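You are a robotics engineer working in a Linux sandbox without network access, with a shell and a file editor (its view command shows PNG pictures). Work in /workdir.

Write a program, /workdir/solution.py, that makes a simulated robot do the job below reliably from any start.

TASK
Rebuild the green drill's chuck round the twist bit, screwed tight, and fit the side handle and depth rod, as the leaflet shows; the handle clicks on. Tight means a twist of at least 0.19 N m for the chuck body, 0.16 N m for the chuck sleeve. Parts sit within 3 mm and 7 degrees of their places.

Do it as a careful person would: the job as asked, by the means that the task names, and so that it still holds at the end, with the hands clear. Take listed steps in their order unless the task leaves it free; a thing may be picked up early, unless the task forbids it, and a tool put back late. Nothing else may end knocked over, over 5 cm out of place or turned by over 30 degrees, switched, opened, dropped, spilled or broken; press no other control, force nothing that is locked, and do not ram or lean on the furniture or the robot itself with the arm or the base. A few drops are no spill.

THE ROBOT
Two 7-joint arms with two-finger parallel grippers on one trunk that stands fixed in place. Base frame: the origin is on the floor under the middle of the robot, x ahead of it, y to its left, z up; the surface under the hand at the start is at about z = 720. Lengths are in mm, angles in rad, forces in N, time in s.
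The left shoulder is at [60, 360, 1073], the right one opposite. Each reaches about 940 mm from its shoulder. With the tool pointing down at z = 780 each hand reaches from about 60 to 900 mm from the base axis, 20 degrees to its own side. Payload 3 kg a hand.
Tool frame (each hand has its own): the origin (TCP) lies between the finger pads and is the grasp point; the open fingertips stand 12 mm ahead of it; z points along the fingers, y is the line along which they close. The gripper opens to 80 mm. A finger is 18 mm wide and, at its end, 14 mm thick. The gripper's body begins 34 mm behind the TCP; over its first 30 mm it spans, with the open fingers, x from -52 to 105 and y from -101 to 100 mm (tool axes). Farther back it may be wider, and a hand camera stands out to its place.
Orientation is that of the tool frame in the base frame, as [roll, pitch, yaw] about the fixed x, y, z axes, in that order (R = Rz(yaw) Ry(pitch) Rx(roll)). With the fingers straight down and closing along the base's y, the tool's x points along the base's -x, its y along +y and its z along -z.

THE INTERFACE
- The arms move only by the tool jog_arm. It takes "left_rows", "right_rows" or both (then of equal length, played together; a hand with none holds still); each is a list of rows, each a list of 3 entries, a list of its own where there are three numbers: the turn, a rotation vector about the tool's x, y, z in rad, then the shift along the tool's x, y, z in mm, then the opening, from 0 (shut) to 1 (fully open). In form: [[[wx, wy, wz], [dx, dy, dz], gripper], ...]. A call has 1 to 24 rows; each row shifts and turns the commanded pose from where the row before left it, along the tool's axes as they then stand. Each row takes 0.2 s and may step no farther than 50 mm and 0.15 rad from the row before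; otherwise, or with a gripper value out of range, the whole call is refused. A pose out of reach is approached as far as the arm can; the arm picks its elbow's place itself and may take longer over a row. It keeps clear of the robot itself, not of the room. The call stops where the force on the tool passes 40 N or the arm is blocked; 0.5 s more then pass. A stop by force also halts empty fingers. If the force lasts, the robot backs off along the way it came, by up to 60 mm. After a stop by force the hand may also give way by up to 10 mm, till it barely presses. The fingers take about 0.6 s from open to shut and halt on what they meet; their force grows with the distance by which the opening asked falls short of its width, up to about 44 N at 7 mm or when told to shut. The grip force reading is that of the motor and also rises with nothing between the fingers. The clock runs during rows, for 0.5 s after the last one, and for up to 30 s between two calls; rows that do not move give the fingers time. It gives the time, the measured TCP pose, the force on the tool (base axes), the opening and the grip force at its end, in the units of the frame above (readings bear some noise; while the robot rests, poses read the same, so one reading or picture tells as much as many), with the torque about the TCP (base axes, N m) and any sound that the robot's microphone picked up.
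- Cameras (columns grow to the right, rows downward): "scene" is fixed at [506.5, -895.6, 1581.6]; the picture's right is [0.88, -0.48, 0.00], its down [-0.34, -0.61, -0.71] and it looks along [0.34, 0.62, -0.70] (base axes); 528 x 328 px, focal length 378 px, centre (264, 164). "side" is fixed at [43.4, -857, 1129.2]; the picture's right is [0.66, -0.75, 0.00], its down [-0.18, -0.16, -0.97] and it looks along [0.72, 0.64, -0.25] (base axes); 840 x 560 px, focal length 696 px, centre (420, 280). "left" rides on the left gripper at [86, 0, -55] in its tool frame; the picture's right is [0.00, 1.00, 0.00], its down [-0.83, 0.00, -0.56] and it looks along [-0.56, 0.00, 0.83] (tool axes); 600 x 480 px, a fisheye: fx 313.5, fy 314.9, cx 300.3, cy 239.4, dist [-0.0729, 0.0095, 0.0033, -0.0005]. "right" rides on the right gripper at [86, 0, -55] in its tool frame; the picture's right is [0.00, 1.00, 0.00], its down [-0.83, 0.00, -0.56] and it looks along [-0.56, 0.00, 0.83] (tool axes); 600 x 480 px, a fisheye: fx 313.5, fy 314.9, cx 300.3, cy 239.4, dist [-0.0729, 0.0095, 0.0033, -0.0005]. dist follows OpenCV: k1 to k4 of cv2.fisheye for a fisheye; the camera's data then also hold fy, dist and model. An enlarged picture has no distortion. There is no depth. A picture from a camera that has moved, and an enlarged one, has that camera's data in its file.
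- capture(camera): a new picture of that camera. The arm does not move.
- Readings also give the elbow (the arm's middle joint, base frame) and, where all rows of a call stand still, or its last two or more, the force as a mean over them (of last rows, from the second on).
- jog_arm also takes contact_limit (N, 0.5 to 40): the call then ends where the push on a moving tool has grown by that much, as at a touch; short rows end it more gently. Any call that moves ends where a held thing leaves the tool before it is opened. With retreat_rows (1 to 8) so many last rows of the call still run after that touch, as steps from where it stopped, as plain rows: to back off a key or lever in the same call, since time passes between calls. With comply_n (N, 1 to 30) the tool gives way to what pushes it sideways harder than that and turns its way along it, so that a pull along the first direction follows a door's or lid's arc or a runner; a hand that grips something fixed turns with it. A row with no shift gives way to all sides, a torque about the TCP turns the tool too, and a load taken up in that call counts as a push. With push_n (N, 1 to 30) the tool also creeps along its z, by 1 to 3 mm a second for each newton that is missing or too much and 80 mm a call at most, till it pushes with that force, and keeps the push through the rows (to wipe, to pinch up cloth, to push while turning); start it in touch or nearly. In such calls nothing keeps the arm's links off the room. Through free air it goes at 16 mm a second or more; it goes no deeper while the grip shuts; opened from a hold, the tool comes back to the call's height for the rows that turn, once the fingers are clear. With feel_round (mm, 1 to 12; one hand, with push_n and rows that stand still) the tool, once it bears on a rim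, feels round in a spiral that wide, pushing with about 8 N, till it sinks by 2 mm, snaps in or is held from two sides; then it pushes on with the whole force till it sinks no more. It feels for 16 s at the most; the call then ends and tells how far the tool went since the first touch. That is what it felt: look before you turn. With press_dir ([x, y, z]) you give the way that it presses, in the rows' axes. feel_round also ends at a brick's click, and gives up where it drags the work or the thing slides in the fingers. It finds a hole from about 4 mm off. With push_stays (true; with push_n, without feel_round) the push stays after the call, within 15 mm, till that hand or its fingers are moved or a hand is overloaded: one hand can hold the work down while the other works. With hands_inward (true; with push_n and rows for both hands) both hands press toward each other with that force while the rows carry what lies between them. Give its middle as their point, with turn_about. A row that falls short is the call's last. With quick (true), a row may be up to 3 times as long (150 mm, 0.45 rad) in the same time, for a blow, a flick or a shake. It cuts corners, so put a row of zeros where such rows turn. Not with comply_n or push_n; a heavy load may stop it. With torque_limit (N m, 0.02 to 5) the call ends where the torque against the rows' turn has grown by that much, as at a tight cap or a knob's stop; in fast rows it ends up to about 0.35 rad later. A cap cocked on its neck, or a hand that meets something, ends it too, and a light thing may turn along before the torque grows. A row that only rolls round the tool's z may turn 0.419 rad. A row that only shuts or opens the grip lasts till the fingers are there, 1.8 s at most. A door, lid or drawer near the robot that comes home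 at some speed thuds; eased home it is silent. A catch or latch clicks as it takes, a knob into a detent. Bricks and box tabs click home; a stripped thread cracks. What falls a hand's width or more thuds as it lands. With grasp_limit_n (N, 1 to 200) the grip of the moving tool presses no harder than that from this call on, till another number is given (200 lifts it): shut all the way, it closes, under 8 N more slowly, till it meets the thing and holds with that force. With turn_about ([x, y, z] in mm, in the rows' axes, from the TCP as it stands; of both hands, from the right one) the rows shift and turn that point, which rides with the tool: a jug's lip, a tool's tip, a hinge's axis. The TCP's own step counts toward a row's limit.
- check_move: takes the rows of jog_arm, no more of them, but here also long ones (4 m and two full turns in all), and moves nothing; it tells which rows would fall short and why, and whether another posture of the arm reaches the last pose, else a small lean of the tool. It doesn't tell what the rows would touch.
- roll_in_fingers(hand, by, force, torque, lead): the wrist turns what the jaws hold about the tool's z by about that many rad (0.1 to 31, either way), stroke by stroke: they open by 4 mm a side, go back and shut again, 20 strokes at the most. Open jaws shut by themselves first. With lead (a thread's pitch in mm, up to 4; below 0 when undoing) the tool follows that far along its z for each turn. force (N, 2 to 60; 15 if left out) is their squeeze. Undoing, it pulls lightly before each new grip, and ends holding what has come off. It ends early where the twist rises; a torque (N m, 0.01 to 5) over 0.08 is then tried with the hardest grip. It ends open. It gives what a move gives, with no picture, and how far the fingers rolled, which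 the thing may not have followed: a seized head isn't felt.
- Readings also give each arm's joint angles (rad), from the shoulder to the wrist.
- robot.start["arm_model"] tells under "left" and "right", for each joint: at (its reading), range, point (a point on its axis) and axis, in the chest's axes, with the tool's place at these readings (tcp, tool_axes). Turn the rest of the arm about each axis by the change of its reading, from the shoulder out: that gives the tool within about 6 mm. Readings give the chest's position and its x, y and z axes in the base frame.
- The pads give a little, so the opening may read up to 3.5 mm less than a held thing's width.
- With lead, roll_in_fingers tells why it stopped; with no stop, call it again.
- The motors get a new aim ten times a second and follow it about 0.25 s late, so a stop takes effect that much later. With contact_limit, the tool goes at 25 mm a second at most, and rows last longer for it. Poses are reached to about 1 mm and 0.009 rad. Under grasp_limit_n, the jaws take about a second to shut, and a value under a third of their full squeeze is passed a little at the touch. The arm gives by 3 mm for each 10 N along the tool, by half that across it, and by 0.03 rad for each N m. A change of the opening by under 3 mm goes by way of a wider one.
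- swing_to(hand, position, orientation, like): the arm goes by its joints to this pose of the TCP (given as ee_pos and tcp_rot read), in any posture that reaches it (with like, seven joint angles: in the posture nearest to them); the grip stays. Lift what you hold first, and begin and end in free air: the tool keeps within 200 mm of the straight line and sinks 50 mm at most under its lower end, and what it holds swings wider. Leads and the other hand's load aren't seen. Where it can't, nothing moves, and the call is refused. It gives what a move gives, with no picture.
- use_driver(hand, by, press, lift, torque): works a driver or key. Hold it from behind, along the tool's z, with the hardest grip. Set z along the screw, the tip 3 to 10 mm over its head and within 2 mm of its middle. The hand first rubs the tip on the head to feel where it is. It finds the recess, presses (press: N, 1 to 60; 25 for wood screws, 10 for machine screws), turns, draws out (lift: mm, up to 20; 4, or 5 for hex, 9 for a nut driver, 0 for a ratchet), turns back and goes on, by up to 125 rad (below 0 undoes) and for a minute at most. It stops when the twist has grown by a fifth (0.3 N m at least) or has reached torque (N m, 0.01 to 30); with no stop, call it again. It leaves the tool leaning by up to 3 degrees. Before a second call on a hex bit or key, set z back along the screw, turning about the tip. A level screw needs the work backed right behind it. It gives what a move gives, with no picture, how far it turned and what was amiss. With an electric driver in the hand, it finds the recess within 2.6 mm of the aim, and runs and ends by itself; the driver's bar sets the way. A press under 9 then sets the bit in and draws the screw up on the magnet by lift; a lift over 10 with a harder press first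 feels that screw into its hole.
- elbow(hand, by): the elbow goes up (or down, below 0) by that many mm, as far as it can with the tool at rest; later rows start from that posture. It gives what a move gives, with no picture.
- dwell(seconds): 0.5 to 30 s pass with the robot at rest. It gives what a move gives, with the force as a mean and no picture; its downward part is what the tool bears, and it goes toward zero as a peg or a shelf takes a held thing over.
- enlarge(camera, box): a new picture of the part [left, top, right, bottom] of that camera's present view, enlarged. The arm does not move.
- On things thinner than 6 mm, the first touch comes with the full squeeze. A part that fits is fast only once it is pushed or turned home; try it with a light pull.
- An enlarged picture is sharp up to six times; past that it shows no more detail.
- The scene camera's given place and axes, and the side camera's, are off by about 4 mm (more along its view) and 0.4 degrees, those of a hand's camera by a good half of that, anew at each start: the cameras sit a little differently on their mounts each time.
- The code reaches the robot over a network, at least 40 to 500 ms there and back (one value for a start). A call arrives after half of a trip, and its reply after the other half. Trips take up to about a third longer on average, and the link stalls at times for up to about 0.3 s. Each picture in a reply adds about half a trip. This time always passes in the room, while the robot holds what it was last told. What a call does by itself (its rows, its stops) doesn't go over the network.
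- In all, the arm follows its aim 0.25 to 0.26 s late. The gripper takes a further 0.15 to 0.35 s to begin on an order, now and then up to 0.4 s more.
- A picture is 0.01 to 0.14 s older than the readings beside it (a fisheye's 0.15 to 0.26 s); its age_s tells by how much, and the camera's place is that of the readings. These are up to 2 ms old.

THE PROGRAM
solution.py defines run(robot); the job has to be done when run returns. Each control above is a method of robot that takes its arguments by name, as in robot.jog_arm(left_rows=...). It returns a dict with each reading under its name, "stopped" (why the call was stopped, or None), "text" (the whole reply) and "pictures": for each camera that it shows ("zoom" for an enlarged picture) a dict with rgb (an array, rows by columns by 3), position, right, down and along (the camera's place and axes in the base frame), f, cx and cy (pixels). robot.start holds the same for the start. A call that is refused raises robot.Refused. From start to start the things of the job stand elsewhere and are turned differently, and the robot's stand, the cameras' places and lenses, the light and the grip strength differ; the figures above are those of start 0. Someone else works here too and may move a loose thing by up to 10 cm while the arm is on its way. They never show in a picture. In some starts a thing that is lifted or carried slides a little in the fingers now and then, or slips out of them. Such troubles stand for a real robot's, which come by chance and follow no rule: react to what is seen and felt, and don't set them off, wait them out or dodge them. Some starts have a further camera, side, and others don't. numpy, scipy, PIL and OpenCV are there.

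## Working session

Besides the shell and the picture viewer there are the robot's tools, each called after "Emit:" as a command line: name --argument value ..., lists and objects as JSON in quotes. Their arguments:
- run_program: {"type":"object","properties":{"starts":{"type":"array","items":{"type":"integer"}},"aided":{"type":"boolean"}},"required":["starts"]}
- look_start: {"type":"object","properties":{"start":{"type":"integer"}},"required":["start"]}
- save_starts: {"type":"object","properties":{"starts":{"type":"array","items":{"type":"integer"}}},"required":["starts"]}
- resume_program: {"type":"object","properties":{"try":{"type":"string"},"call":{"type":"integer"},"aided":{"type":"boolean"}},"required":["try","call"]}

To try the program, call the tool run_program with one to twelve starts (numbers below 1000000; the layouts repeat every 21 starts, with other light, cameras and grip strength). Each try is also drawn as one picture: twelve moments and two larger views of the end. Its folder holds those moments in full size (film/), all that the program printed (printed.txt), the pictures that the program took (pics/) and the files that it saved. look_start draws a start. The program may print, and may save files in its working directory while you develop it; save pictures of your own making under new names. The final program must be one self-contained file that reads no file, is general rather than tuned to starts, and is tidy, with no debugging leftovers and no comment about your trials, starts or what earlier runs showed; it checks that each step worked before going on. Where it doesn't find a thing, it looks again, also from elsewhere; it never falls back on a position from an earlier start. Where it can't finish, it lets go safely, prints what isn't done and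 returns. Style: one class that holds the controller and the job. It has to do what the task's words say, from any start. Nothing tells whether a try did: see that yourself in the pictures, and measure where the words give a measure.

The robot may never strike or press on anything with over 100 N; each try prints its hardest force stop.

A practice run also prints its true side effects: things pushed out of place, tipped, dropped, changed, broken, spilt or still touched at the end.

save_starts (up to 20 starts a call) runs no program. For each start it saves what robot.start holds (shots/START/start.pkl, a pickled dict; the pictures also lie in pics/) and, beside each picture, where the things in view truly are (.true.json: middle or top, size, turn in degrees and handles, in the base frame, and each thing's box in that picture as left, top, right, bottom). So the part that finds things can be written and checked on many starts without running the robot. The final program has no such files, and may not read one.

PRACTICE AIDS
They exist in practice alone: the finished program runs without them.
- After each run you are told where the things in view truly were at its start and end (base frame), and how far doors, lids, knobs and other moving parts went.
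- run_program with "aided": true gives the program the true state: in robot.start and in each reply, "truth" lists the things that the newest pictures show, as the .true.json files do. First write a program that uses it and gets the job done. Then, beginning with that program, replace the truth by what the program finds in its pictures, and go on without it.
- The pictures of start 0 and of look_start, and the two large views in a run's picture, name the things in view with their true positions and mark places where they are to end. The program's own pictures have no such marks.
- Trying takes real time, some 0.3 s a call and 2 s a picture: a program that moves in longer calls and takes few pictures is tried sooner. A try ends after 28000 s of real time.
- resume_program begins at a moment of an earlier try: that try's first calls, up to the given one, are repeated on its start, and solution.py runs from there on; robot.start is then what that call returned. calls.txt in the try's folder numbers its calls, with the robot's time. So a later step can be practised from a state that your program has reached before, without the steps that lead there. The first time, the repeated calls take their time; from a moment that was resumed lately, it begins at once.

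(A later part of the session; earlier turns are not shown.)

```bash
cd /workdir && head -c 28000 b.py
```

```text
# ---------------------------------------------------------------- the robot at work

MOUNT = pose((85.5, 0, -55), [[0, -0.8268, -0.5624], [1, 0, 0], [0, -0.5624, 0.8268]])
OTHER = {'right': 'left', 'left': 'right'}
HOME = {hand: tool_at((480, -380 * side, 1030)) for hand, side in SIDE.items()}
LOOKOUTS = [('right', tool_at((540, -330, 1060))), ('left', tool_at((540, 220, 1060))),
            ('right', tool_at((830, -290, 1020), 95 * DEG)), ('right', tool_at((580, -100, 1040))),
            ('left', tool_at((760, 190, 1020), -70 * DEG)), ('right', tool_at((660, -480, 1000))),
            ('left', tool_at((600, 330, 1000)))]
DETOURS = [(0, 0, 45), (0, 0, 130), (0, 0, 240), (-60, 0, 0), (-150, 0, 0), (-70, 0, 70), (-150, 0, 130), (-150, 0, 270)]


class Job:
    """Drives both arms through the job. A step that goes wrong raises RuntimeError and is tried again."""

    def __init__(self, robot):
        self.robot = robot
        self.state = dict(robot.start)
        self.at_rest = False
        self.opening = dict.fromkeys(SIDE, 80.0)
        self.mount = dict.fromkeys(SIDE, MOUNT)
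        self.parts = new_parts()
        self.handle, self.body, *self.jaws, self.bit, self.sleeve, self.rod = self.parts
        self.held = self.drill = self.rack = None
        self.heard = ''
        self.bulk, self.fixtures = [], np.zeros((1, 3))
        self.troubles, self.chance = [], np.random.default_rng(0)

    # ------------------------------------------------------------ moving

    def call(self, control, **arguments):
        """Calls a control and keeps its readings; notices when the held part is lost."""
        reply = getattr(self.robot, control)(**arguments)
        self.state.update(reply)
        self.heard += reply.get('heard') or ''
        self.at_rest = control in ('dwell', 'capture', 'enlarge')
        held = self.held
        if held and ('left the tool' in (reply.get('stopped') or '') or self.width(held.hand) < 2.5):
            self.lose(held.part, self.tool(held.hand) @ held.hold, 'slipped out of the fingers')
        return reply

    def lose(self, part, P, how):
        """Notes that a part is no longer at the pose P, and ends the step."""
        part.last_seen, part.pose, part.depth = apply(P, part.form.middle), None, 0
        self.held = None
        raise RuntimeError(f'the {part.name} {how}')

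    def tool(self, hand):
        return pose(self.state[hand + '_ee_pos'], Rot.from_euler('xyz', self.state[hand + '_tcp_rot']).as_matrix())

    def width(self, hand):
        return self.state[hand + '_width']

    def jog(self, hand, steps, **options):
        """Moves by steps in the tool's own frame. Returns why it stopped, if a stop was asked for."""
        rows = [[Rot.from_matrix(D[:3, :3]).as_rotvec().tolist(), D[:3, 3].tolist(), self.opening[hand] / 80]
                for D in steps]
        for i in range(0, len(rows), 24):
            stopped = self.call('jog_arm', **{hand + '_rows': rows[i:i + 24]}, **options)['stopped']
            if stopped and not options:
                raise RuntimeError(f'the {hand} hand met something')
            if stopped:
                return stopped
        return None

    def play(self, hand, poses, **options):
        return self.jog(hand, [inv(A) @ B for A, B in zip([self.tool(hand), *poses], poses)], **options)

    def go(self, hand, goal, step=10.0, **options):
        return self.play(hand, line(hand, self.tool(hand), goal, step, 0.06), **options)

    def lift(self, hand, by):
        self.go(hand, self.within_reach(hand, raised(self.tool(hand), by)), 8)

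    def settle(self, hand, goal, within=0.6):
        """Goes to a near pose, and corrects what the joints' friction leaves over."""
        for _ in range(4):
            T = self.tool(hand)
            far, askew = gap(T, goal)
            if np.linalg.norm((T - goal)[:2, 3]) < within and far < 2 and askew < 0.5 * DEG:
                break
            self.go(hand, shifted(goal, 0.4 * (T - goal)[:3, 3]) if far < 2.5 else goal)

    def grip(self, hand, width, squeeze=200):
        self.opening[hand] = min(width, 80.0)
        self.jog(hand, [pose()], grasp_limit_n=squeeze)
        return self.width(hand)

    def press(self, hand, force, **options):
        self.jog(hand, [pose()] * 4, push_n=force, press_dir=(-self.tool(hand)[2, :3]).tolist(), **options)

    def obstacles(self, but=None):
        """Points on all things but one part. What that part lies on is drawn lower, as the fingers may reach it."""
        standing = [part for part in self.parts if part.pose is not None and part is not but]
        X = np.vstack([self.fixtures, *[apply(part.pose, part.skin) for part in standing]])
        if but and but.pose is not None:
            X[abs(X[:, 2] + 1 - apply(but.pose, but.skin)[:, 2].min()) < 1.5, 2] -= LEAST_ROOM
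        return X

    def ground(self, X):
        """How far over the table a thing would lie at the points X: more on the two boards, nan past the edge."""
        height = np.where(apply(inv(self.drill), X)[..., 1] > TABLE_EDGE, 0, np.nan)
        for P, board in ((self.drill, PLATE), (self.rack, RACK_BULK)):
            at = apply(inv(P), X)[..., :2]
            height[((at > board[0, :2]) & (at < board[-1, :2])).all(-1)] = np.ptp(board[:, 2])
        return height

    def off_lane(self, P, part):
        """The shift that brings a part at the pose P over the open strip of the table."""
        return (LANE - apply(inv(self.drill) @ P, part.form.middle)[1]) * self.drill[:3, 1]

    def postures(self, hand, poses):
        return postures(self.robot.start['arm_model'][hand], self.state['chest position'], hand, poses)

    def reachable(self, hand, poses):
        """The tool poses, each leaned away from the shoulder if the arm would not reach it otherwise."""
        out = (np.array(poses)[:, :3, 3] - self.robot.start['arm_model'][hand]['point'][0]) * (1, 1, 0)
        axes = np.cross(out, UP) / np.linalg.norm(out, axis=1, keepdims=True)
        leaned = np.array([[turned(T, T[:3, 3], a * DEG * axis) for a in (0, 3, 6, 10, 15)] for T, axis in zip(poses, axes)])
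        good = self.postures(hand, np.vstack(leaned))[0].reshape(len(poses), -1) > 0.1
        return list(leaned[np.arange(len(poses)), good.argmax(1)])

    def within_reach(self, hand, T):
        return self.reachable(hand, [T])[0]

    def clearance(self, hand, poses, width, points):
        """The room round the arm and its load at each tool pose (-1: out of reach), and the joints' spare."""
        spare, joints = self.postures(hand, poses)
        rooms, boxes, tree = np.full(len(poses), -1.0), hand_boxes(width), cKDTree(points[::3])
        for i in np.flatnonzero(spare >= 0):
            arm = np.vstack([np.linspace(joints[i, 4], end, 6) for end in (apply(poses[i], (0, 0, -207)), joints[i, 3])])
            rooms[i] = min(room(poses[i], boxes, points), max(0, tree.query(arm, distance_upper_bound=90)[0].min() - 62))
            if self.held and self.held.hand == hand:
                rooms[i] = min(rooms[i], room(poses[i] @ self.held.hold, self.held.part.boxes, points))
        return rooms, spare

    def travel(self, hand, goal, alone=True):
        """Goes to a pose by a route that keeps clear of everything; the other hand makes way first.

        A part is carried over the open table rather than over other things."""
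        if alone:
            self.park(OTHER[hand])
        ends, points = [self.tool(hand), goal], self.obstacles()
        held = self.held if self.held and self.held.hand == hand else None
        width = self.width(hand) if held else self.opening[hand]
        nodes = [shifted(T, by) for T in ends for by in (*DETOURS, -50 * T[:3, 2])]
        if held:
            nodes += [shifted(T, self.off_lane(T @ held.hold, held.part) + by * UP) for T in ends for by in (0, 45)]
        nodes = ends + self.reachable(hand, nodes)
        rooms = self.clearance(hand, nodes, width, points)[0]
        nodes = ends + [T for T, free in zip(nodes[2:], rooms[2:]) if free >= LEAST_ROOM]

        def length(A, B):
            d = split(hand, B) - split(hand, A)
            plain = 50 + max(np.linalg.norm(d[:3]), 300 * np.linalg.norm(d[3:]))
            if not held:
                return plain
            aside = np.linspace(*[self.off_lane(T @ held.hold, held.part) for T in (A, B)], 9)
            return plain * (1 + 2 * np.clip(np.linalg.norm(aside, axis=1) / 40 - 1, 0, 1).mean())

        def cost(A, B):
            poses = line(hand, A, B, 14, 0.1)
            free = self.clearance(hand, poses, width, points)[0]
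            wanted = [min(20, *(r + 0.15 * gap(T, end)[0] for r, end in zip(rooms, ends))) for T in poses]
            if free.min() < min(1, rooms[0]):
                return np.inf
            return 30 * np.maximum(wanted - free - 1, 0).sum()

        route = cheapest_route(nodes, length, cost)
        if route is None:
            raise RuntimeError(f'the {hand} hand has no free way')
        self.play(hand, [T for A, B in zip([ends[0], *route], route) for T in line(hand, A, B, 47, 0.14, eased=True)])
        far, askew = gap(self.tool(hand), goal)
        if far > 10 or askew > 4 * DEG:
            raise RuntimeError(f'the {hand} hand fell short of its aim')

    def park(self, hand):
        """Takes a hand home and lets its elbow come back to the middle."""
        if gap(self.tool(hand), HOME[hand])[0] > 15:
            self.travel(hand, HOME[hand], alone=False)
            if abs(self.state[hand + '_joint angles'][2]) > 0.3:
                self.call('swing_to', hand=hand, position=HOME[hand][:3, 3].tolist(), orientation=[np.pi, 0, np.pi],
                          like=[0, -0.2, 0, 2.4, 0, 0.9, 0])

    # ------------------------------------------------------------ seeing

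    def picture(self, hand, control, **arguments):
        if not self.at_rest:
            self.call('dwell', seconds=0.5)
        T = self.tool(hand)
        picture = self.call(control, camera=hand, **arguments)['pictures']['zoom' if arguments else hand]
        return view_of(picture, T @ self.mount[hand], [apply(T, s) for s in finger_solids(self.width(hand))])

    def zoom(self, hand, X, margin=6.0):
        """Enlarged views of the points X: one, or one of each end if they spread far."""
        lens = view_of(self.robot.start['pictures'][hand], self.tool(hand) @ self.mount[hand])
        uv = project(lens, X)
        along = uv[:, np.ptp(uv, axis=0).argmax()]
        along = along - along.min()
        groups = [uv] if along.max() < 220 else [uv[along < 0.42 * along.max()], uv[along > 0.58 * along.max()]]
        views = []
        for uv in groups:
            half = np.ptp(uv, axis=0).max() / 2 + margin * lens.f[0] / np.linalg.norm(X.mean(0) - lens.camera[:3, 3])
            half = np.clip(half, 45, 200)
            middle = np.clip((uv.min(0) + uv.max(0)) / 2, half, np.array(lens.log.shape[1::-1]) - half)
            views.append(self.picture(hand, 'enlarge', box=[int(v) for v in (*(middle - half), *(middle + half))]))
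        return views

    def calibrate(self, hand):
        """Finds how the hand's camera sits on its mount from the edges of the fingers."""
        for width in (56, 48, 64):
            fingers = [finger_edges(self.grip(hand, width), side) for side in (-1, 1)]
            T, form = self.tool(hand), shape(marks=fingers)
            views = [view for E in fingers for view in self.zoom(hand, apply(T, E[:, :3]))]
            for view in views:
                view.hiders = []
            guess = search(views, form, [T], 0.7, *(views[0].camera[:3, :3] * (5, 5, 10)).T)
            seen, share = fit(views, form, guess, [4] * 3 + [0.003] * 3, T, (1.5, 1, 0.6, 0.4, 0.3, 0.2, 0.2))
            if share > 0.55:
                self.mount[hand] = inv(seen) @ views[0].camera
                return
            self.go(hand, shifted(T, (-20, 0, 0)))
        raise RuntimeError(f"the {hand} hand's camera does not show its fingers")

    def measure(self, hand, form, P, span, yaws=(0,), height=0.3):
        """The pose of a thing that stands within span of the pose P, and how well it is borne out."""
        X = apply(P, skin(form.solids, 5) if form.solids else form.points)
        views = self.zoom(hand, X[X[:, 2] > P[2, 3] + form.floor], span + 2)
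        P = search_level(views, form, P, max(0.45, span / 11), span, yaws)
        return fit(views, form, P, (3, 3, height, 0, 0, 0.1 if len(yaws) > 1 else 0))

    def side_views(self, X, landmark, P):
        """The free hand's views of the points X over the drill, set right by a landmark at the pose P."""
        hand = OTHER[self.held.hand]
        self.opening[hand] = 80.0
        self.travel(hand, tool_at(self.drill[:3, 3] + (0, -270 * SIDE[hand], 110), SIDE[hand] * 90 * DEG, 25 * DEG), False)
        views = self.zoom(hand, apply(P, landmark.points))
        across = views[0].camera[:3, 0]
        seen = search(views, landmark, [P], 0.6, 4 * across, 4 * UP)
        seen, share = fit(views, landmark, seen, (3, 0.03, 3, 0, 0, 0), upright(P[:3, 3], yaw_of(views[0].camera)))
        views = self.zoom(hand, X, 20)
        for view in views:
            view.camera = shifted(view.camera, (P - seen)[:3, 3] * (share > 0.5))
        return views

    def check_hold(self, *landmark):
        """Measures how the held part sits in the fingers; with a landmark, from the side as well."""
        held = self.held
        T, form = self.tool(held.hand), held.part.form
        X = apply(T @ held.hold, held.part.skin)
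        views = (self.side_views(X, *landmark) if landmark else []) + self.zoom(held.hand, X)
        down = T[:3, 1] * T[2, 1] - UP
        down /= np.linalg.norm(down)
        pads = pose(apply(T, (0, 0, PAD)), np.c_[np.cross(T[:3, 1], down), T[:3, 1], down])
        grain = max(0.5, form.step / 2)
        notch = 3 * grain / np.linalg.norm(X - pads[:3, 3], axis=1).max()
        fits = []
        for slide, span, turn in ((0, 1.5, 0), (6, 9, 6 * DEG), (6, 9, 24 * DEG)):
            turns = notch * np.arange(-round(turn / notch), round(turn / notch) + 1)
            starts = [shifted(turned(T @ held.hold, pads[:3, 3], a * T[:3, 1]), slide * down) for a in turns]
            P = search(views, form, starts, grain, (0.5 + 0.15 * span) * pads[:3, 0], span * down)
            P, share = fit(views, form, P, (0.5, 0.4, 3, 0.03, 0.04, 0.03), pads)
            fits.append((share - 0.05 * len(fits), inv(T) @ P))
            if share > 0.75:
                break
        share, hold = max(fits, key=lambda entry: entry[0])
        if share > 0.45:
            held.hold = hold

    def sightings(self, view, part, rests):
        """The poses in which a wide view may show a part, the likeliest first and no two at one place."""
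        bulk = self.bulk + [apply(p.pose, s) for p in self.parts if p.pose is not None for s in p.form.solids]
        bulk += [apply(self.drill, lathe((7, -203), at=at)) for at in PLATE_SCREWS]
        bulk += [apply(self.rack, lathe((6.5, 0), at=at[:2])) for at in HOLES + RACK_SCREWS]
        starts = [P for rest in rests for P in yawed(part.form, rest, headings(part, rest))]
        found = patches(view, part.form, starts, bulk, self.ground(CHART))
        places = np.array([apply(P, part.form.middle)[:2] for _, P in found]).reshape(-1, 2)
        merit = np.array([score for score, _ in found])
        if part.last_seen is not None:
            merit -= np.minimum(np.linalg.norm(places - part.last_seen[:2], axis=1), 250) / 700
        while np.isfinite(merit).any():
            best = merit.argmax()
            yield found[best][1]
            merit[np.linalg.norm(places - places[best], axis=1) < 10 + 0.3 * part.form.size] = -np.inf

    def spot(self, hand, part, view):
        """Looks for a part that stands upright in a wide view, which the hand has just taken."""
        for P in islice(self.sightings(view, part, part.rests[:1]), 3):
            P, share = self.measure(hand, part.form, P, 13, [0] if part.round else range(-8, 9, 2))
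            if share > 0.6:
                part.pose = P
                return

    def near_views(self, X, margin):
        """Enlarged views of the points X from near, and from two sides if there is room."""
        place, points, options = X.mean(0), self.obstacles(), []
        tree = cKDTree(points[np.linalg.norm(points - place, axis=1) > 22])
        for hand in SIDE:
            aims = list(product(SIDE[hand] * np.arange(-90, 181, 30) * DEG, (0, 60), (65, 130, 220)))
            poses = self.reachable(hand, [tool_at(apply(upright(place, yaw), (-back, 0, up)), yaw) for yaw, back, up in aims])
            for (yaw, back, up), T, free, spare in zip(aims, poses, *self.clearance(hand, poses, 80, points)):
                sight = np.linspace(apply(T @ MOUNT, (0, 0, 0)), place, 30)
                if free > 10 and spare > 0.05 and tree.query(sight)[0].min() > 7:
                    cost = up + back + 30 * abs(yaw) + 0.2 * abs(place[1] + 360 * SIDE[hand]) + 10 / spare
                    options.append(Record(hand=hand, pose=T, yaw=yaw, cost=cost))
        views = []
        for _ in range(min(2, len(options))):
            best = min(options, key=lambda option: option.cost)
            self.opening[best.hand] = 80.0
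            self.travel(best.hand, best.pose)
            views += self.zoom(best.hand, X, margin)
            for option in options:
                option.cost += 300 * max(0, 1.2 - abs(wrap(option.yaw - best.yaw))) + 100 * (option.hand != best.hand)
        return views

    def inspect(self, part, P):
        """Looks from near whether a part lies about at the pose P."""
        views = self.near_views(apply(P, part.skin), 20)
        for propped in (False, True)[:1 + (part.form.size > 60)]:
            if views and part.pose is None:
                part.pose = recognise(views, part, P, propped)

    def look_into(self, part, nest):
        """Looks whether a part has dropped into its hole in the rack or onto its seat, and how deep."""
        form, high = sunk(part.form, nest.hidden), min(nest.depth, 24)
        X = apply(nest.pose, part.skin[part.skin[:, 2] > form.floor])
        views = self.near_views(np.vstack([X, X + high * UP]), 8)
        play = 1.0 if nest.hidden else 4.0
        turns = product([0], (0, -9, -18, -27), range(-18, 19, 6)) if part is self.handle else [(0, 0, 0)]
        starts = [nest.pose @ pose(high / 2 * UP, DEG * np.array(turn)) for turn in turns]
        if views:
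            P = search(views, form, starts, play / 2, *np.diag((play, play, high / 2 + 1)))
            reaches = np.geomspace(1.2 * play, 0.4, 6)
            P, share = fit(views, form, P, (play, play, 2, 0.03 * play, 0.03 * play, 0.1 * (not part.round)), reaches=reaches)
            print('into',share,P[:3,3]-nest.pose[:3,3])
            if share > 0.55:
                part.pose, part.depth = P, max(1.0, nest.depth - (P - nest.pose)[2, 3])
        if part.pose is None and part.form is JAW and nest is part.seat:
            self.inspect(part, raised(self.body.pose, BODY_TOP))

    def look_over(self, part, hand, T, tried):
        """Looks over the table from a lookout, then closely at the likeliest places not yet tried."""
        if self.clearance(hand, [T], 0, self.obstacles())[0][0] < 15:
            return
        self.opening[hand] = 0.0
        self.travel(hand, T)
        for P in islice(self.sightings(self.picture(hand, 'capture'), part, part.rests), 2):
            place = apply(P, part.form.middle)
            if part.pose is None and all(np.linalg.norm(place - other) > 12 for other in tried):
                tried.append(place)
                self.inspect(part, P)

    def locate(self, part):
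        """Looks for a part in one place after another, the nearest to where it was last seen first."""
        lookouts, tried, near, far = LOOKOUTS[2:] + LOOKOUTS[:2], [], [], []
        if part.last_seen is not None:
            x, y, _ = part.last_seen
            lookouts = [('right' if y < 0 else 'left', tool_at((np.clip(x - 100, 500, 620), y, 930))), *LOOKOUTS]
            for nest in filter(None, (part.hole, part.seat)):
                off = np.linalg.norm((apply(nest.pose, part.form.middle) - part.last_seen)[:2])
                (near if off < 30 else far).append(partial(self.look_into, part, nest))
        for look in near + [partial(self.look_over, part, *lookout, tried) for lookout in lookouts] + far:
            look()
            if part.pose is not None:
                return
        raise RuntimeError(f'the {part.name} is nowhere to be seen')

    def find_fixtures(self, views):
        """Finds the drill by its green, the rack by the rod's red stop, and the leaflet behind them."""
        near = strongest(views, TABLE + 50, (-1, 1, 0), 25)
        drill = search_level(views, DRILL, upright((*near[:2], TABLE + NOSE_HEIGHT)), 5, 90, range(0, 360, 5))
        drill, drill_share = fit(views, DRILL, drill, (5, 5, 0, 0, 0, 0.1), reaches=(5, 4, 3, 2))
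        near = strongest(views[1:], TABLE + RACK_HEIGHT + 7, (1, -1, 0), 4)
        starts = [upright(near - 7 * UP, a * DEG) @ pose((-60, -25, 0)) for a in range(0, 360, 3)]
        rack = search(views[1:], RACK, starts, 2.5, (7, 0, 0), (0, 7, 0))
        rack, rack_share = fit(views[1:], RACK, rack, (3, 3, 0, 0, 0, 0.05), reaches=(3, 2, 2))
        if drill_share < 0.62 or rack_share < 0.65:
            return False
        scene = self.robot.start['pictures']['scene']
        scene = [view_of(scene, pose(scene['position'], np.transpose([scene[k] for k in ('right', 'down', 'along')])))]
        starts = [drill @ upright((200, 170, -NOSE_HEIGHT), a * DEG) for a in range(-24, 25, 4)]
        leaflet = search(scene, LEAFLET, starts, 9, 350 * drill[:3, 0], 110 * drill[:3, 1])
        leaflet = fit(scene, LEAFLET, leaflet, (10, 10, 3, 0, 0, 0.1), reaches=(20, 12, 12))[0]
        self.drill, self.rack = drill, rack
        self.bulk = [apply(drill, s) for s in DRILL_BULK] + [apply(rack, BURR), apply(leaflet, LEAFLET_BULK)]
        boards = [apply(drill, PLATE) - 3 * UP, apply(rack, RACK_BULK) - 3 * UP]
        self.fixtures = np.vstack([skin(self.bulk[:-1] + boards, 6), skin(self.bulk[-1:], 12) - 12 * leaflet[:3, 1]])
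        return True

    def look_closely(self, hand, name, form, P, height):
        """The exact pose of a fixture, from that height over it."""
        self.opening[hand] = 80.0
        for yaw in (0, 60, -45):
            self.travel(hand, self.within_reach(hand, tool_at(P[:3, 3] + height * UP, SIDE[hand] * yaw * DEG)))
            seen, share = self.measure(hand, form, P, 6, (0, -1, 1), height=0.5)
            if share > 0.55:
                return seen
        raise RuntimeError(f'the {name} is not to be seen from near')

    def survey(self):
        """Finds everything on the table."""
        for hand in SIDE:
            self.calibrate(hand)
        for aside in ((0, 0, 0), (40, 70, -10), (-30, -70, 0)):
            views = []
            for hand, T in LOOKOUTS[:2]:
                self.opening[hand] = 0.0
                self.play(hand, line(hand, self.tool(hand), shifted(T, aside), 47, 0.14, eased=True))
                views.append(self.picture(hand, 'capture'))
            if self.find_fixtures(views):
                break
        else:
            raise RuntimeError('the drill and the rack are not to be seen')
        racked = list(zip([*self.jaws, self.bit, self.rod], HOLES))
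        for part, hole in racked:
            part.pose, part.depth = self.rack @ pose(hole), -hole[2]
        for ((hand, _), view), part in product(zip(LOOKOUTS, views), self.parts):
            if part.pose is None:
                self.spot(hand, part, view)
        for part in self.parts:
            if part.pose is None:
                self.locate(part)
        self.rack = self.look_closely('left', 'rack', RACK, self.rack, 115)
        for part, hole in racked:
            part.pose = self.rack @ pose(hole)
            part.hole = Record(pose=part.pose, hidden=part.depth, depth=part.depth)
        self.drill = self.look_closely('right', "drill's spindle", NOSE, self.drill, 50)

    # ------------------------------------------------------------ taking and carrying

    def ways(self, part, places, margin, rises, choice):
        """The grips out of choice that are within reach and have room on a part at each of the places."""
        points, found = self.obstacles(part), []
        for hand, grip in product(SIDE, choice):
            options = [(i, P @ spin) for (i, P), spin in product(enumerate(places), part.spins[:1 if grip.rough else None])]
            options = [(i, P) for i, P in options if (P @ grip.pose)[2, 2] < 0.1
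                       and abs((P @ grip.pose)[2, 1]) < (0.1 if part.round else 0.35)]
            if options:
                poses = [raised(P @ grip.pose, by) for _, P in options for by in rises]
                rooms, spare = np.reshape(self.clearance(hand, poses, grip.width + margin, points), (2, len(options), -1)).min(2)
                for (i, P), T, free, slack in zip(options, poses[::len(rises)], rooms, spare):
                    if free >= LEAST_ROOM and slack > 0.02:
                        cost = 3 / free + 0.05 / slack + 0.05 * abs(wrist_yaw(hand, T)) + T[2, 2] + 1
                        cost += 0.3 * min(len(self.troubles), 3) * self.chance.random() + grip.rough * grip.width / 50
                        found.append(Record(hand=hand, grip=grip, key=(hand, id(grip)), index=i, place=P, cost=cost))
        return found

    def free_places(self, part, rests):
        """Poses in which a part can be set down in front of the drill, where both hands reach it."""
        tree = cKDTree(self.obstacles(part)[:, :2])
        spots = apply(self.drill, list(product(range(-300, 150, 25), (-130, -155, -180), [0]))) * (1, 1, 0)
        merit = np.minimum(tree.query(spots[:, :2])[0], 0.5 * part.form.size + 90)
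        spot = spots[np.argmax(merit - 0.2 * abs(spots[:, 1]) - 0.3 * abs(apply(inv(self.drill), spots)[:, 1] - LANE))]
        places = [shifted(P, spot) for rest in rests for P in yawed(part.form, rest, headings(part, rest, 30 / part.notch))]
        return [P for P in places if tree.query(apply(P, part.skin)[:, :2])[0].min() > 12
                and apply(inv(self.drill) @ P, part.skin)[:, 1].min() > TABLE_EDGE + 15]

    def plan(self, part, goal):
        """The next grip on a part, and where that grip takes it: to the goal, or to the table on the way there."""
        rises = (0, *self.rises(part))
        picks = self.ways(part, [part.pose], 22, rises, part.grips)
        ends = self.ways(part, [goal], 10, (6, 18), [grip for grip in part.grips if grip.final])
        as_it_lies = resting(part.form, part.pose[2, :3])
        rests = [rest for rest in part.rests if rest[2, 2] > min(0.9, part.pose[2, 2] + 0.5)]
        rests += [as_it_lies] * int(part.pose[2, 2] < 0.9)
        stops = None
        for leg in range(4 if picks else 0):
            best = {way.key: way for way in sorted(ends, key=lambda way: -way.cost)}
            pairs = [(pick, best[pick.key]) for pick in picks if pick.key in best]
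            if pairs:
                return *min(pairs, key=lambda pair: pair[0].cost + pair[1].cost), leg == 0
            stops = stops or self.ways(part, self.free_places(part, rests), 22, (0, 45), part.grips)
            onward = {}
            for way in stops:
                if way.key in best:
                    onward[way.index] = min(onward.get(way.index, np.inf), way.cost + best[way.key].cost)
            ends = [Record(**{**vars(way), 'cost': way.cost + onward[way.index]}) for way in stops if way.index in onward]
        places = self.free_places(part, [as_it_lies])
        for pick in sorted(self.ways(part, [part.pose], 14, rises, rough_grips(part)), key=lambda way: way.cost):
            ends = [end for end in self.ways(part, places, 14, (2, 45), [pick.grip]) if end.hand == pick.hand]
            if ends:
                return pick, min(ends,
```

```bash
cd /workdir && tail -c +28001 b.py
```

```text
 key=lambda end: end.cost), False
        raise RuntimeError(f'the {part.name} cannot be gripped where it lies')

    @staticmethod
    def rises(part):
        """How far over its grip a hand halts before it takes a part, and how far it then lifts the part."""
        return (14, part.depth + 14) if part.depth else (32, 45)

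    def take(self, part, way, end, last_leg):
        """Grips a part; a loose one is measured once more first."""
        hand, grip, rise = way.hand, way.grip, self.rises(part)[0]
        self.opening[hand] = min(grip.width + (14 if grip.rough else 22), 80.0)
        self.travel(hand, raised(way.place @ grip.pose, rise))
        part.pose = way.place
        if not part.depth:
            yaws = (0, -3, 3, -6, 6)[:len(headings(part, part.pose))]
            part.pose, share = self.measure(hand, part.form, way.place, 7, yaws)
            if share < 0.5:
                self.lose(part, way.place, 'is not where it was')
        T = part.pose @ grip.pose
        self.settle(hand, raised(T, rise))
        if lowest(T, hand_boxes(grip.width)[:2]) < TABLE + self.ground(apply(T, (0, 0, 12))) + 1:
            self.go(hand, raised(T, 4), 5, contact_limit=5)
            self.go(hand, raised(T, -2), 0.8, contact_limit=2)
        else:
            self.go(hand, T, 5, contact_limit=5)
        least = 3 if grip.rough else max(3, grip.width - 4.5)
        if gap(self.tool(hand), T)[0] > 3 or not least < self.grip(hand, 0) < grip.width + 2:
            self.lose(part, part.pose, 'does not come between the fingers')
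        hold = pose((inv(self.tool(hand)) @ T)[:3, 3] * (1, 0, 1)) @ inv(grip.pose)
        self.held = Record(hand=hand, part=part, grip=grip, hold=hold, place=end.place, last_leg=last_leg)
        self.heard, part.pose, part.depth = '', None, 0

    def hover(self, rise, *landmark):
        """Carries the held part to that height over its place; checks over the open table how it sits in the fingers."""
        held = self.held
        P = raised(held.place, rise)
        if not held.last_leg:
            stop = P @ inv(held.hold)
        else:
            stop = P @ inv(held.hold) if landmark else self.tool(held.hand)
            aside = self.off_lane(stop @ held.hold, held.part)
            stop = shifted(stop, aside * (np.linalg.norm(aside) > 55))
            rooms = self.clearance(held.hand, [raised(stop, by) for by in (0, 45, 130)], held.grip.width, self.obstacles())[0]
            stop = raised(stop, (0, 45, 130)[np.argmax(rooms > 6)]) if rooms.max() > 6 else P @ inv(held.hold)
        if gap(stop, self.tool(held.hand))[0] > 1:
            self.travel(held.hand, self.within_reach(held.hand, stop))
        if not held.grip.rough:
            self.check_hold(*landmark)
        if held.last_leg:
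            self.travel(held.hand, self.within_reach(held.hand, P @ inv(held.hold)))
        return held.hand, held.place @ inv(held.hold)

    def let_go(self, margin, rise):
        """Opens the fingers and takes the hand up; the part stays at its place."""
        held, self.held = self.held, None
        held.part.pose = held.place
        self.grip(held.hand, held.grip.width + margin)
        self.lift(held.hand, rise)

    def set_down(self):
        """Stands the held part on the table."""
        hand, T = self.hover(45)
        self.go(hand, raised(T, 6), 5, contact_limit=4)
        self.go(hand, raised(T, -4), 0.8, contact_limit=2)
        off = (self.tool(hand) - T)[:3, 3]
        if off[2] > 4.5:
            raise RuntimeError(f'something lies where the {self.held.part.name} was to stand')
        held = self.held
        held.place = shifted(held.place, off * (1, 1, 0))
        self.let_go(14 if held.grip.rough else 22, 32)
        if held.grip.rough:
            self.lose(held.part, held.place, 'had to be moved into the open')

    def fetch(self, part, seat, hidden, rise, *landmark):
        """Brings a part to rise over its seat, in which that much of it will be hidden.

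        Returns the hand and the tool's pose at the seat."""
        part.seat = Record(pose=seat, hidden=hidden, depth=rise - 14)
        for _ in range(6):
            if not self.held:
                step, lift = 4 if part.depth else 10, self.rises(part)[1]
                self.take(part, *self.plan(part, seat))
                self.go(self.held.hand, raised(self.tool(self.held.hand), lift), step)
            if self.held.last_leg:
                return self.hover(rise, *landmark)
            self.set_down()
        raise RuntimeError(f'the {part.name} does not come into the right grip')

    # ------------------------------------------------------------ joining

    def insert(self, hand, T, depth, wide, short=3.0):
        """Lowers the held part by depth into its seat at the tool pose T, feeling round where it meets a rim."""
        self.settle(hand, raised(T, depth + 4), 0.4)
        self.go(hand, raised(T, -3), 2, contact_limit=3)
        if self.tool(hand)[2, 3] > T[2, 3] + short:
            self.press(hand, 8)
        for _ in range(3):
            before = self.tool(hand)[2, 3]
            if before < T[2, 3] + short:
                return
            self.press(hand, 8, feel_round=wide)
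            if self.tool(hand)[2, 3] > before - 1.5:
                break
        if self.tool(hand)[2, 3] > T[2, 3] + short:
            raise RuntimeError(f'the {self.held.part.name} does not go in')

    def stroke(self, first, last):
        """The right wrist's yaws at the ends of a stroke, given in degrees from the line from shoulder to chuck."""
        out = self.drill[:2, 3] - self.robot.start['arm_model']['right']['point'][0][:2]
        return np.arctan2(out[1], out[0]) + first * DEG, np.arctan2(out[1], out[0]) + last * DEG

    def turn(self, hand, grip, by, step, pitch=0.0, **options):
        """Turns the hand round the axis of the part that it would hold with that grip, following a thread."""
        rows = int(abs(by) / step) + 1
        onward = upright(pitch * by / rows / 2 / np.pi * UP, by / rows)
        return self.jog(hand, [inv(grip.pose) @ onward @ grip.pose] * rows, **options)

    def tighten(self, hand, grip, axis, last, torque):
        """Turns on in ever smaller steps. Tells whether the twist has come up to torque."""
        self.grip(hand, 0)
        twists = [0.0]
        while len(twists) < 30 and wrist_yaw(hand, self.tool(hand)) > last:
            turn = np.clip((torque - twists[-1]) / 2.5, 0.015, 0.06)
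            self.jog(hand, [inv(grip.pose) @ upright(yaw=-turn) @ grip.pose, pose(), pose()])
            lever = (self.tool(hand)[:3, 3] - axis) / 1000
            twists.append(abs(self.state[hand + '_moment'][2] + np.cross(lever, self.state[hand + '_ft_force'])[2]))
            if min(twists[-2:]) > torque or min(twists[-8:]) > 0.8 * torque:
                return True
            if len(twists) > 6 and max(twists[-3:]) < 0.25 * torque:
                break
        return False

    def screw(self, part, seat, pitch, stroke, step, torque):
        """Screws a part that stands on its thread down to the height seat, stroke by stroke, and tightens it."""
        hand, grip, axis = 'right', part.grips[0], part.pose[:3, 3].copy()
        first, last = stroke
        self.opening[hand] = grip.width + 18
        self.travel(hand, self.within_reach(hand, upright(axis + 30 * UP, first) @ grip.pose))
        self.go(hand, upright(axis, first) @ grip.pose, 5, contact_limit=5)
        for _ in range(int(1.6 * (axis[2] - seat) / pitch * 2 * np.pi / (first - last)) + 4):
            self.settle(hand, upright(axis, first) @ grip.pose, 0.8)
            self.grip(hand, 0, 26)
            stopped = self.turn(hand, grip, last - first, step, pitch, torque_limit=0.5 * torque)
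            axis[2] = max(seat, axis[2] - (first - wrist_yaw(hand, self.tool(hand))) * pitch / 2 / np.pi)
            part.pose = upright(axis)
            if stopped and self.tighten(hand, grip, axis, last - 5 * DEG, torque):
                self.grip(hand, grip.width + 18)
                self.lift(hand, 35)
                part.pose = upright((*axis[:2], seat))
                return
            self.grip(hand, grip.width + 12)
            self.turn(hand, grip, first - wrist_yaw(hand, self.tool(hand)), step)
        raise RuntimeError(f'the {part.name} does not come tight')

    def sits(self, hand, part):
        """Tells whether pictures show a part in its seat, neither higher nor lower, and notes how it is turned."""
        P, form = part.pose, sunk(part.form, part.seat.hidden)
        X = apply(P, part.skin[part.skin[:, 2] > form.floor])
        starts = [P @ upright(2.5 * UP, a * DEG) for a in ([0] if part.round else range(-3, 4))]
        for _ in range(3):
            views = self.zoom(hand, X, 8)
            seen = search(views, form, starts, 0.5, 1.5 * views[0].camera[:3, 0], 4.5 * UP)
            about = upright(P[:3, 3], yaw_of(views[0].camera))
            seen, share = fit(views, form, seen, (1, 0.03, 3, 0.005, 0.005, 0.02), about)
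            if share > 0.45 and abs(seen[2, 3] - P[2, 3]) < 2.5:
                part.pose = upright(P[:3, 3], yaw_of(seen))
                return True
            self.lift(hand, 15)
        return False

    def leave(self, margin, rise):
        """Lets go of the held part and checks that it stays in its seat."""
        hand, part = self.held.hand, self.held.part
        self.let_go(margin, rise)
        if not self.sits(hand, part):
            self.lose(part, part.pose, 'does not stay in its place')

    # ------------------------------------------------------------ the steps

    def fit_handle(self, handle):
        hand, T = self.fetch(handle, self.drill @ pose((0, 0, -21.6)), 0, 52)
        self.heard = ''
        self.insert(hand, T, 22, 3, short=10)
        self.press(hand, 15)
        if 'snap' not in self.heard:
            self.press(hand, 30)
        if self.tool(hand)[2, 3] > T[2, 3] + 2.5:
            raise RuntimeError('the side handle does not click on')
        self.leave(20, 45)

    def set_body(self, body):
        hand, T = self.fetch(body, upright(self.drill[:3, 3] + 9.3 * UP), 0, 23)
        self.insert(hand, T, 8, 3, short=4.4)
        self.leave(18, 30)

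    def screw_body(self, body):
        self.screw(body, self.drill[2, 3] + 4.2, 1.27, self.stroke(185, -88), 0.3, 0.3)
        seen, share = self.measure('right', FACE, body.pose, 1.5, range(0, 120, 4), height=0.7)
        if share < 0.6:
            raise RuntimeError('the chuck body does not sit in its place')
        body.pose = seen

    def fit_jaw(self, jaw):
        number = [other is jaw for other in self.jaws].index(True)
        slot = self.body.pose @ upright(yaw=number * 120 * DEG) @ pose((SLOT, 0, BODY_TOP - SLOT_DEPTH))
        hand, T = self.fetch(jaw, slot, SLOT_DEPTH, 42)
        self.insert(hand, raised(T, 3), 12, 2, short=5)
        self.leave(9, 25)

    def fit_bit(self, bit):
        hand, T = self.fetch(bit, raised(self.body.pose, BODY_TOP - SLOT_DEPTH), 33, 46, BODY, self.body.pose)
        self.insert(hand, T, 32, 3, short=5)
        self.press(hand, 10)
        self.leave(16, 20)

    def set_sleeve(self, sleeve):
        hand, T = self.fetch(sleeve, raised(self.body.pose, 16), 0, 104)
        self.settle(hand, raised(T, 100), 1)
        self.go(hand, raised(T, 40), 5, contact_limit=5)
        self.insert(hand, T, 34, 3, short=4)
        self.leave(18, 30)

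    def screw_sleeve(self, sleeve):
        self.screw(sleeve, self.body.pose[2, 3] + 11.5, 1.5, self.stroke(192, 117), 0.14, 0.26)
        if not self.sits('right', sleeve):
            raise RuntimeError('the chuck sleeve does not sit in its place')

    def fit_rod(self, rod):
        hand, T = self.fetch(rod, self.handle.pose @ pose((LUG, 0, RING_TOP - 30)), 29, 45, SLEEVE, self.sleeve.pose)
        self.insert(hand, T, 30, 3, short=5)
        self.press(hand, 10)
        self.leave(16, 20)

    def back_off(self):
        """Takes the hands up until they are clear of everything; an empty one opens first."""
        for hand in SIDE:
            if not self.held and gap(self.tool(hand), HOME[hand])[0] > 15:
                self.grip(hand, self.width(hand) + 10)
            for _ in range(8):
                if self.clearance(hand, [self.tool(hand)], self.width(hand), self.obstacles())[0][0] > LEAST_ROOM + 2:
                    break
                self.go(hand, raised(self.tool(hand), 15), 5, contact_limit=15)

    def recover(self, part):
        """Finds a lost part. Tells whether it has dropped into its seat and needs no push."""
        self.locate(part)
        far = gap(part.pose, part.seat.pose)[0] if part.seat else np.inf
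        if far > 2.5 or part.pose[2, 2] < np.cos(4 * DEG) or part is self.handle:
            return False
        part.pose = part.seat.pose
        return True

    def attempt(self, step, *parts):
        """Does a step, with fresh tries after a trouble. Returns what went wrong last, if it stays undone."""
        self.troubles = []
        for _ in range(16):
            try:
                if self.troubles:
                    self.back_off()
                if not any(part.pose is None and not self.held and self.recover(part) for part in parts):
                    step(*parts)
                return None
            except (RuntimeError, self.robot.Refused) as error:
                trouble = str(error)
                print(f'Trouble: {trouble}.')
                self.troubles.append(trouble)
                if 'slipped' not in trouble and self.troubles.count(trouble) == 4:
                    break
        return trouble

    def finish(self):
        for hand in SIDE:
            self.park(hand)

    def run(self):
        left = [(self.fit_handle, self.handle), (self.set_body, self.body), (self.screw_body, self.body),
                *[(self.fit_jaw, jaw) for jaw in self.jaws], (self.fit_bit, self.bit),
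                (self.set_sleeve, self.sleeve), (self.screw_sleeve, self.sleeve), (self.fit_rod, self.rod)]
        trouble = self.attempt(self.survey)
        while left and not trouble:
            trouble = self.attempt(*left[0])
            left = left if trouble else left[1:]
        self.attempt(self.finish)
        if trouble:
            print(f"Not fitted: {', '.join(dict.fromkeys(part.name for _, part in left))}; {trouble}.")
        else:
            print('The chuck is rebuilt and tight; the side handle and the depth rod are on.')


def run(robot):
    Job(robot).run()
```

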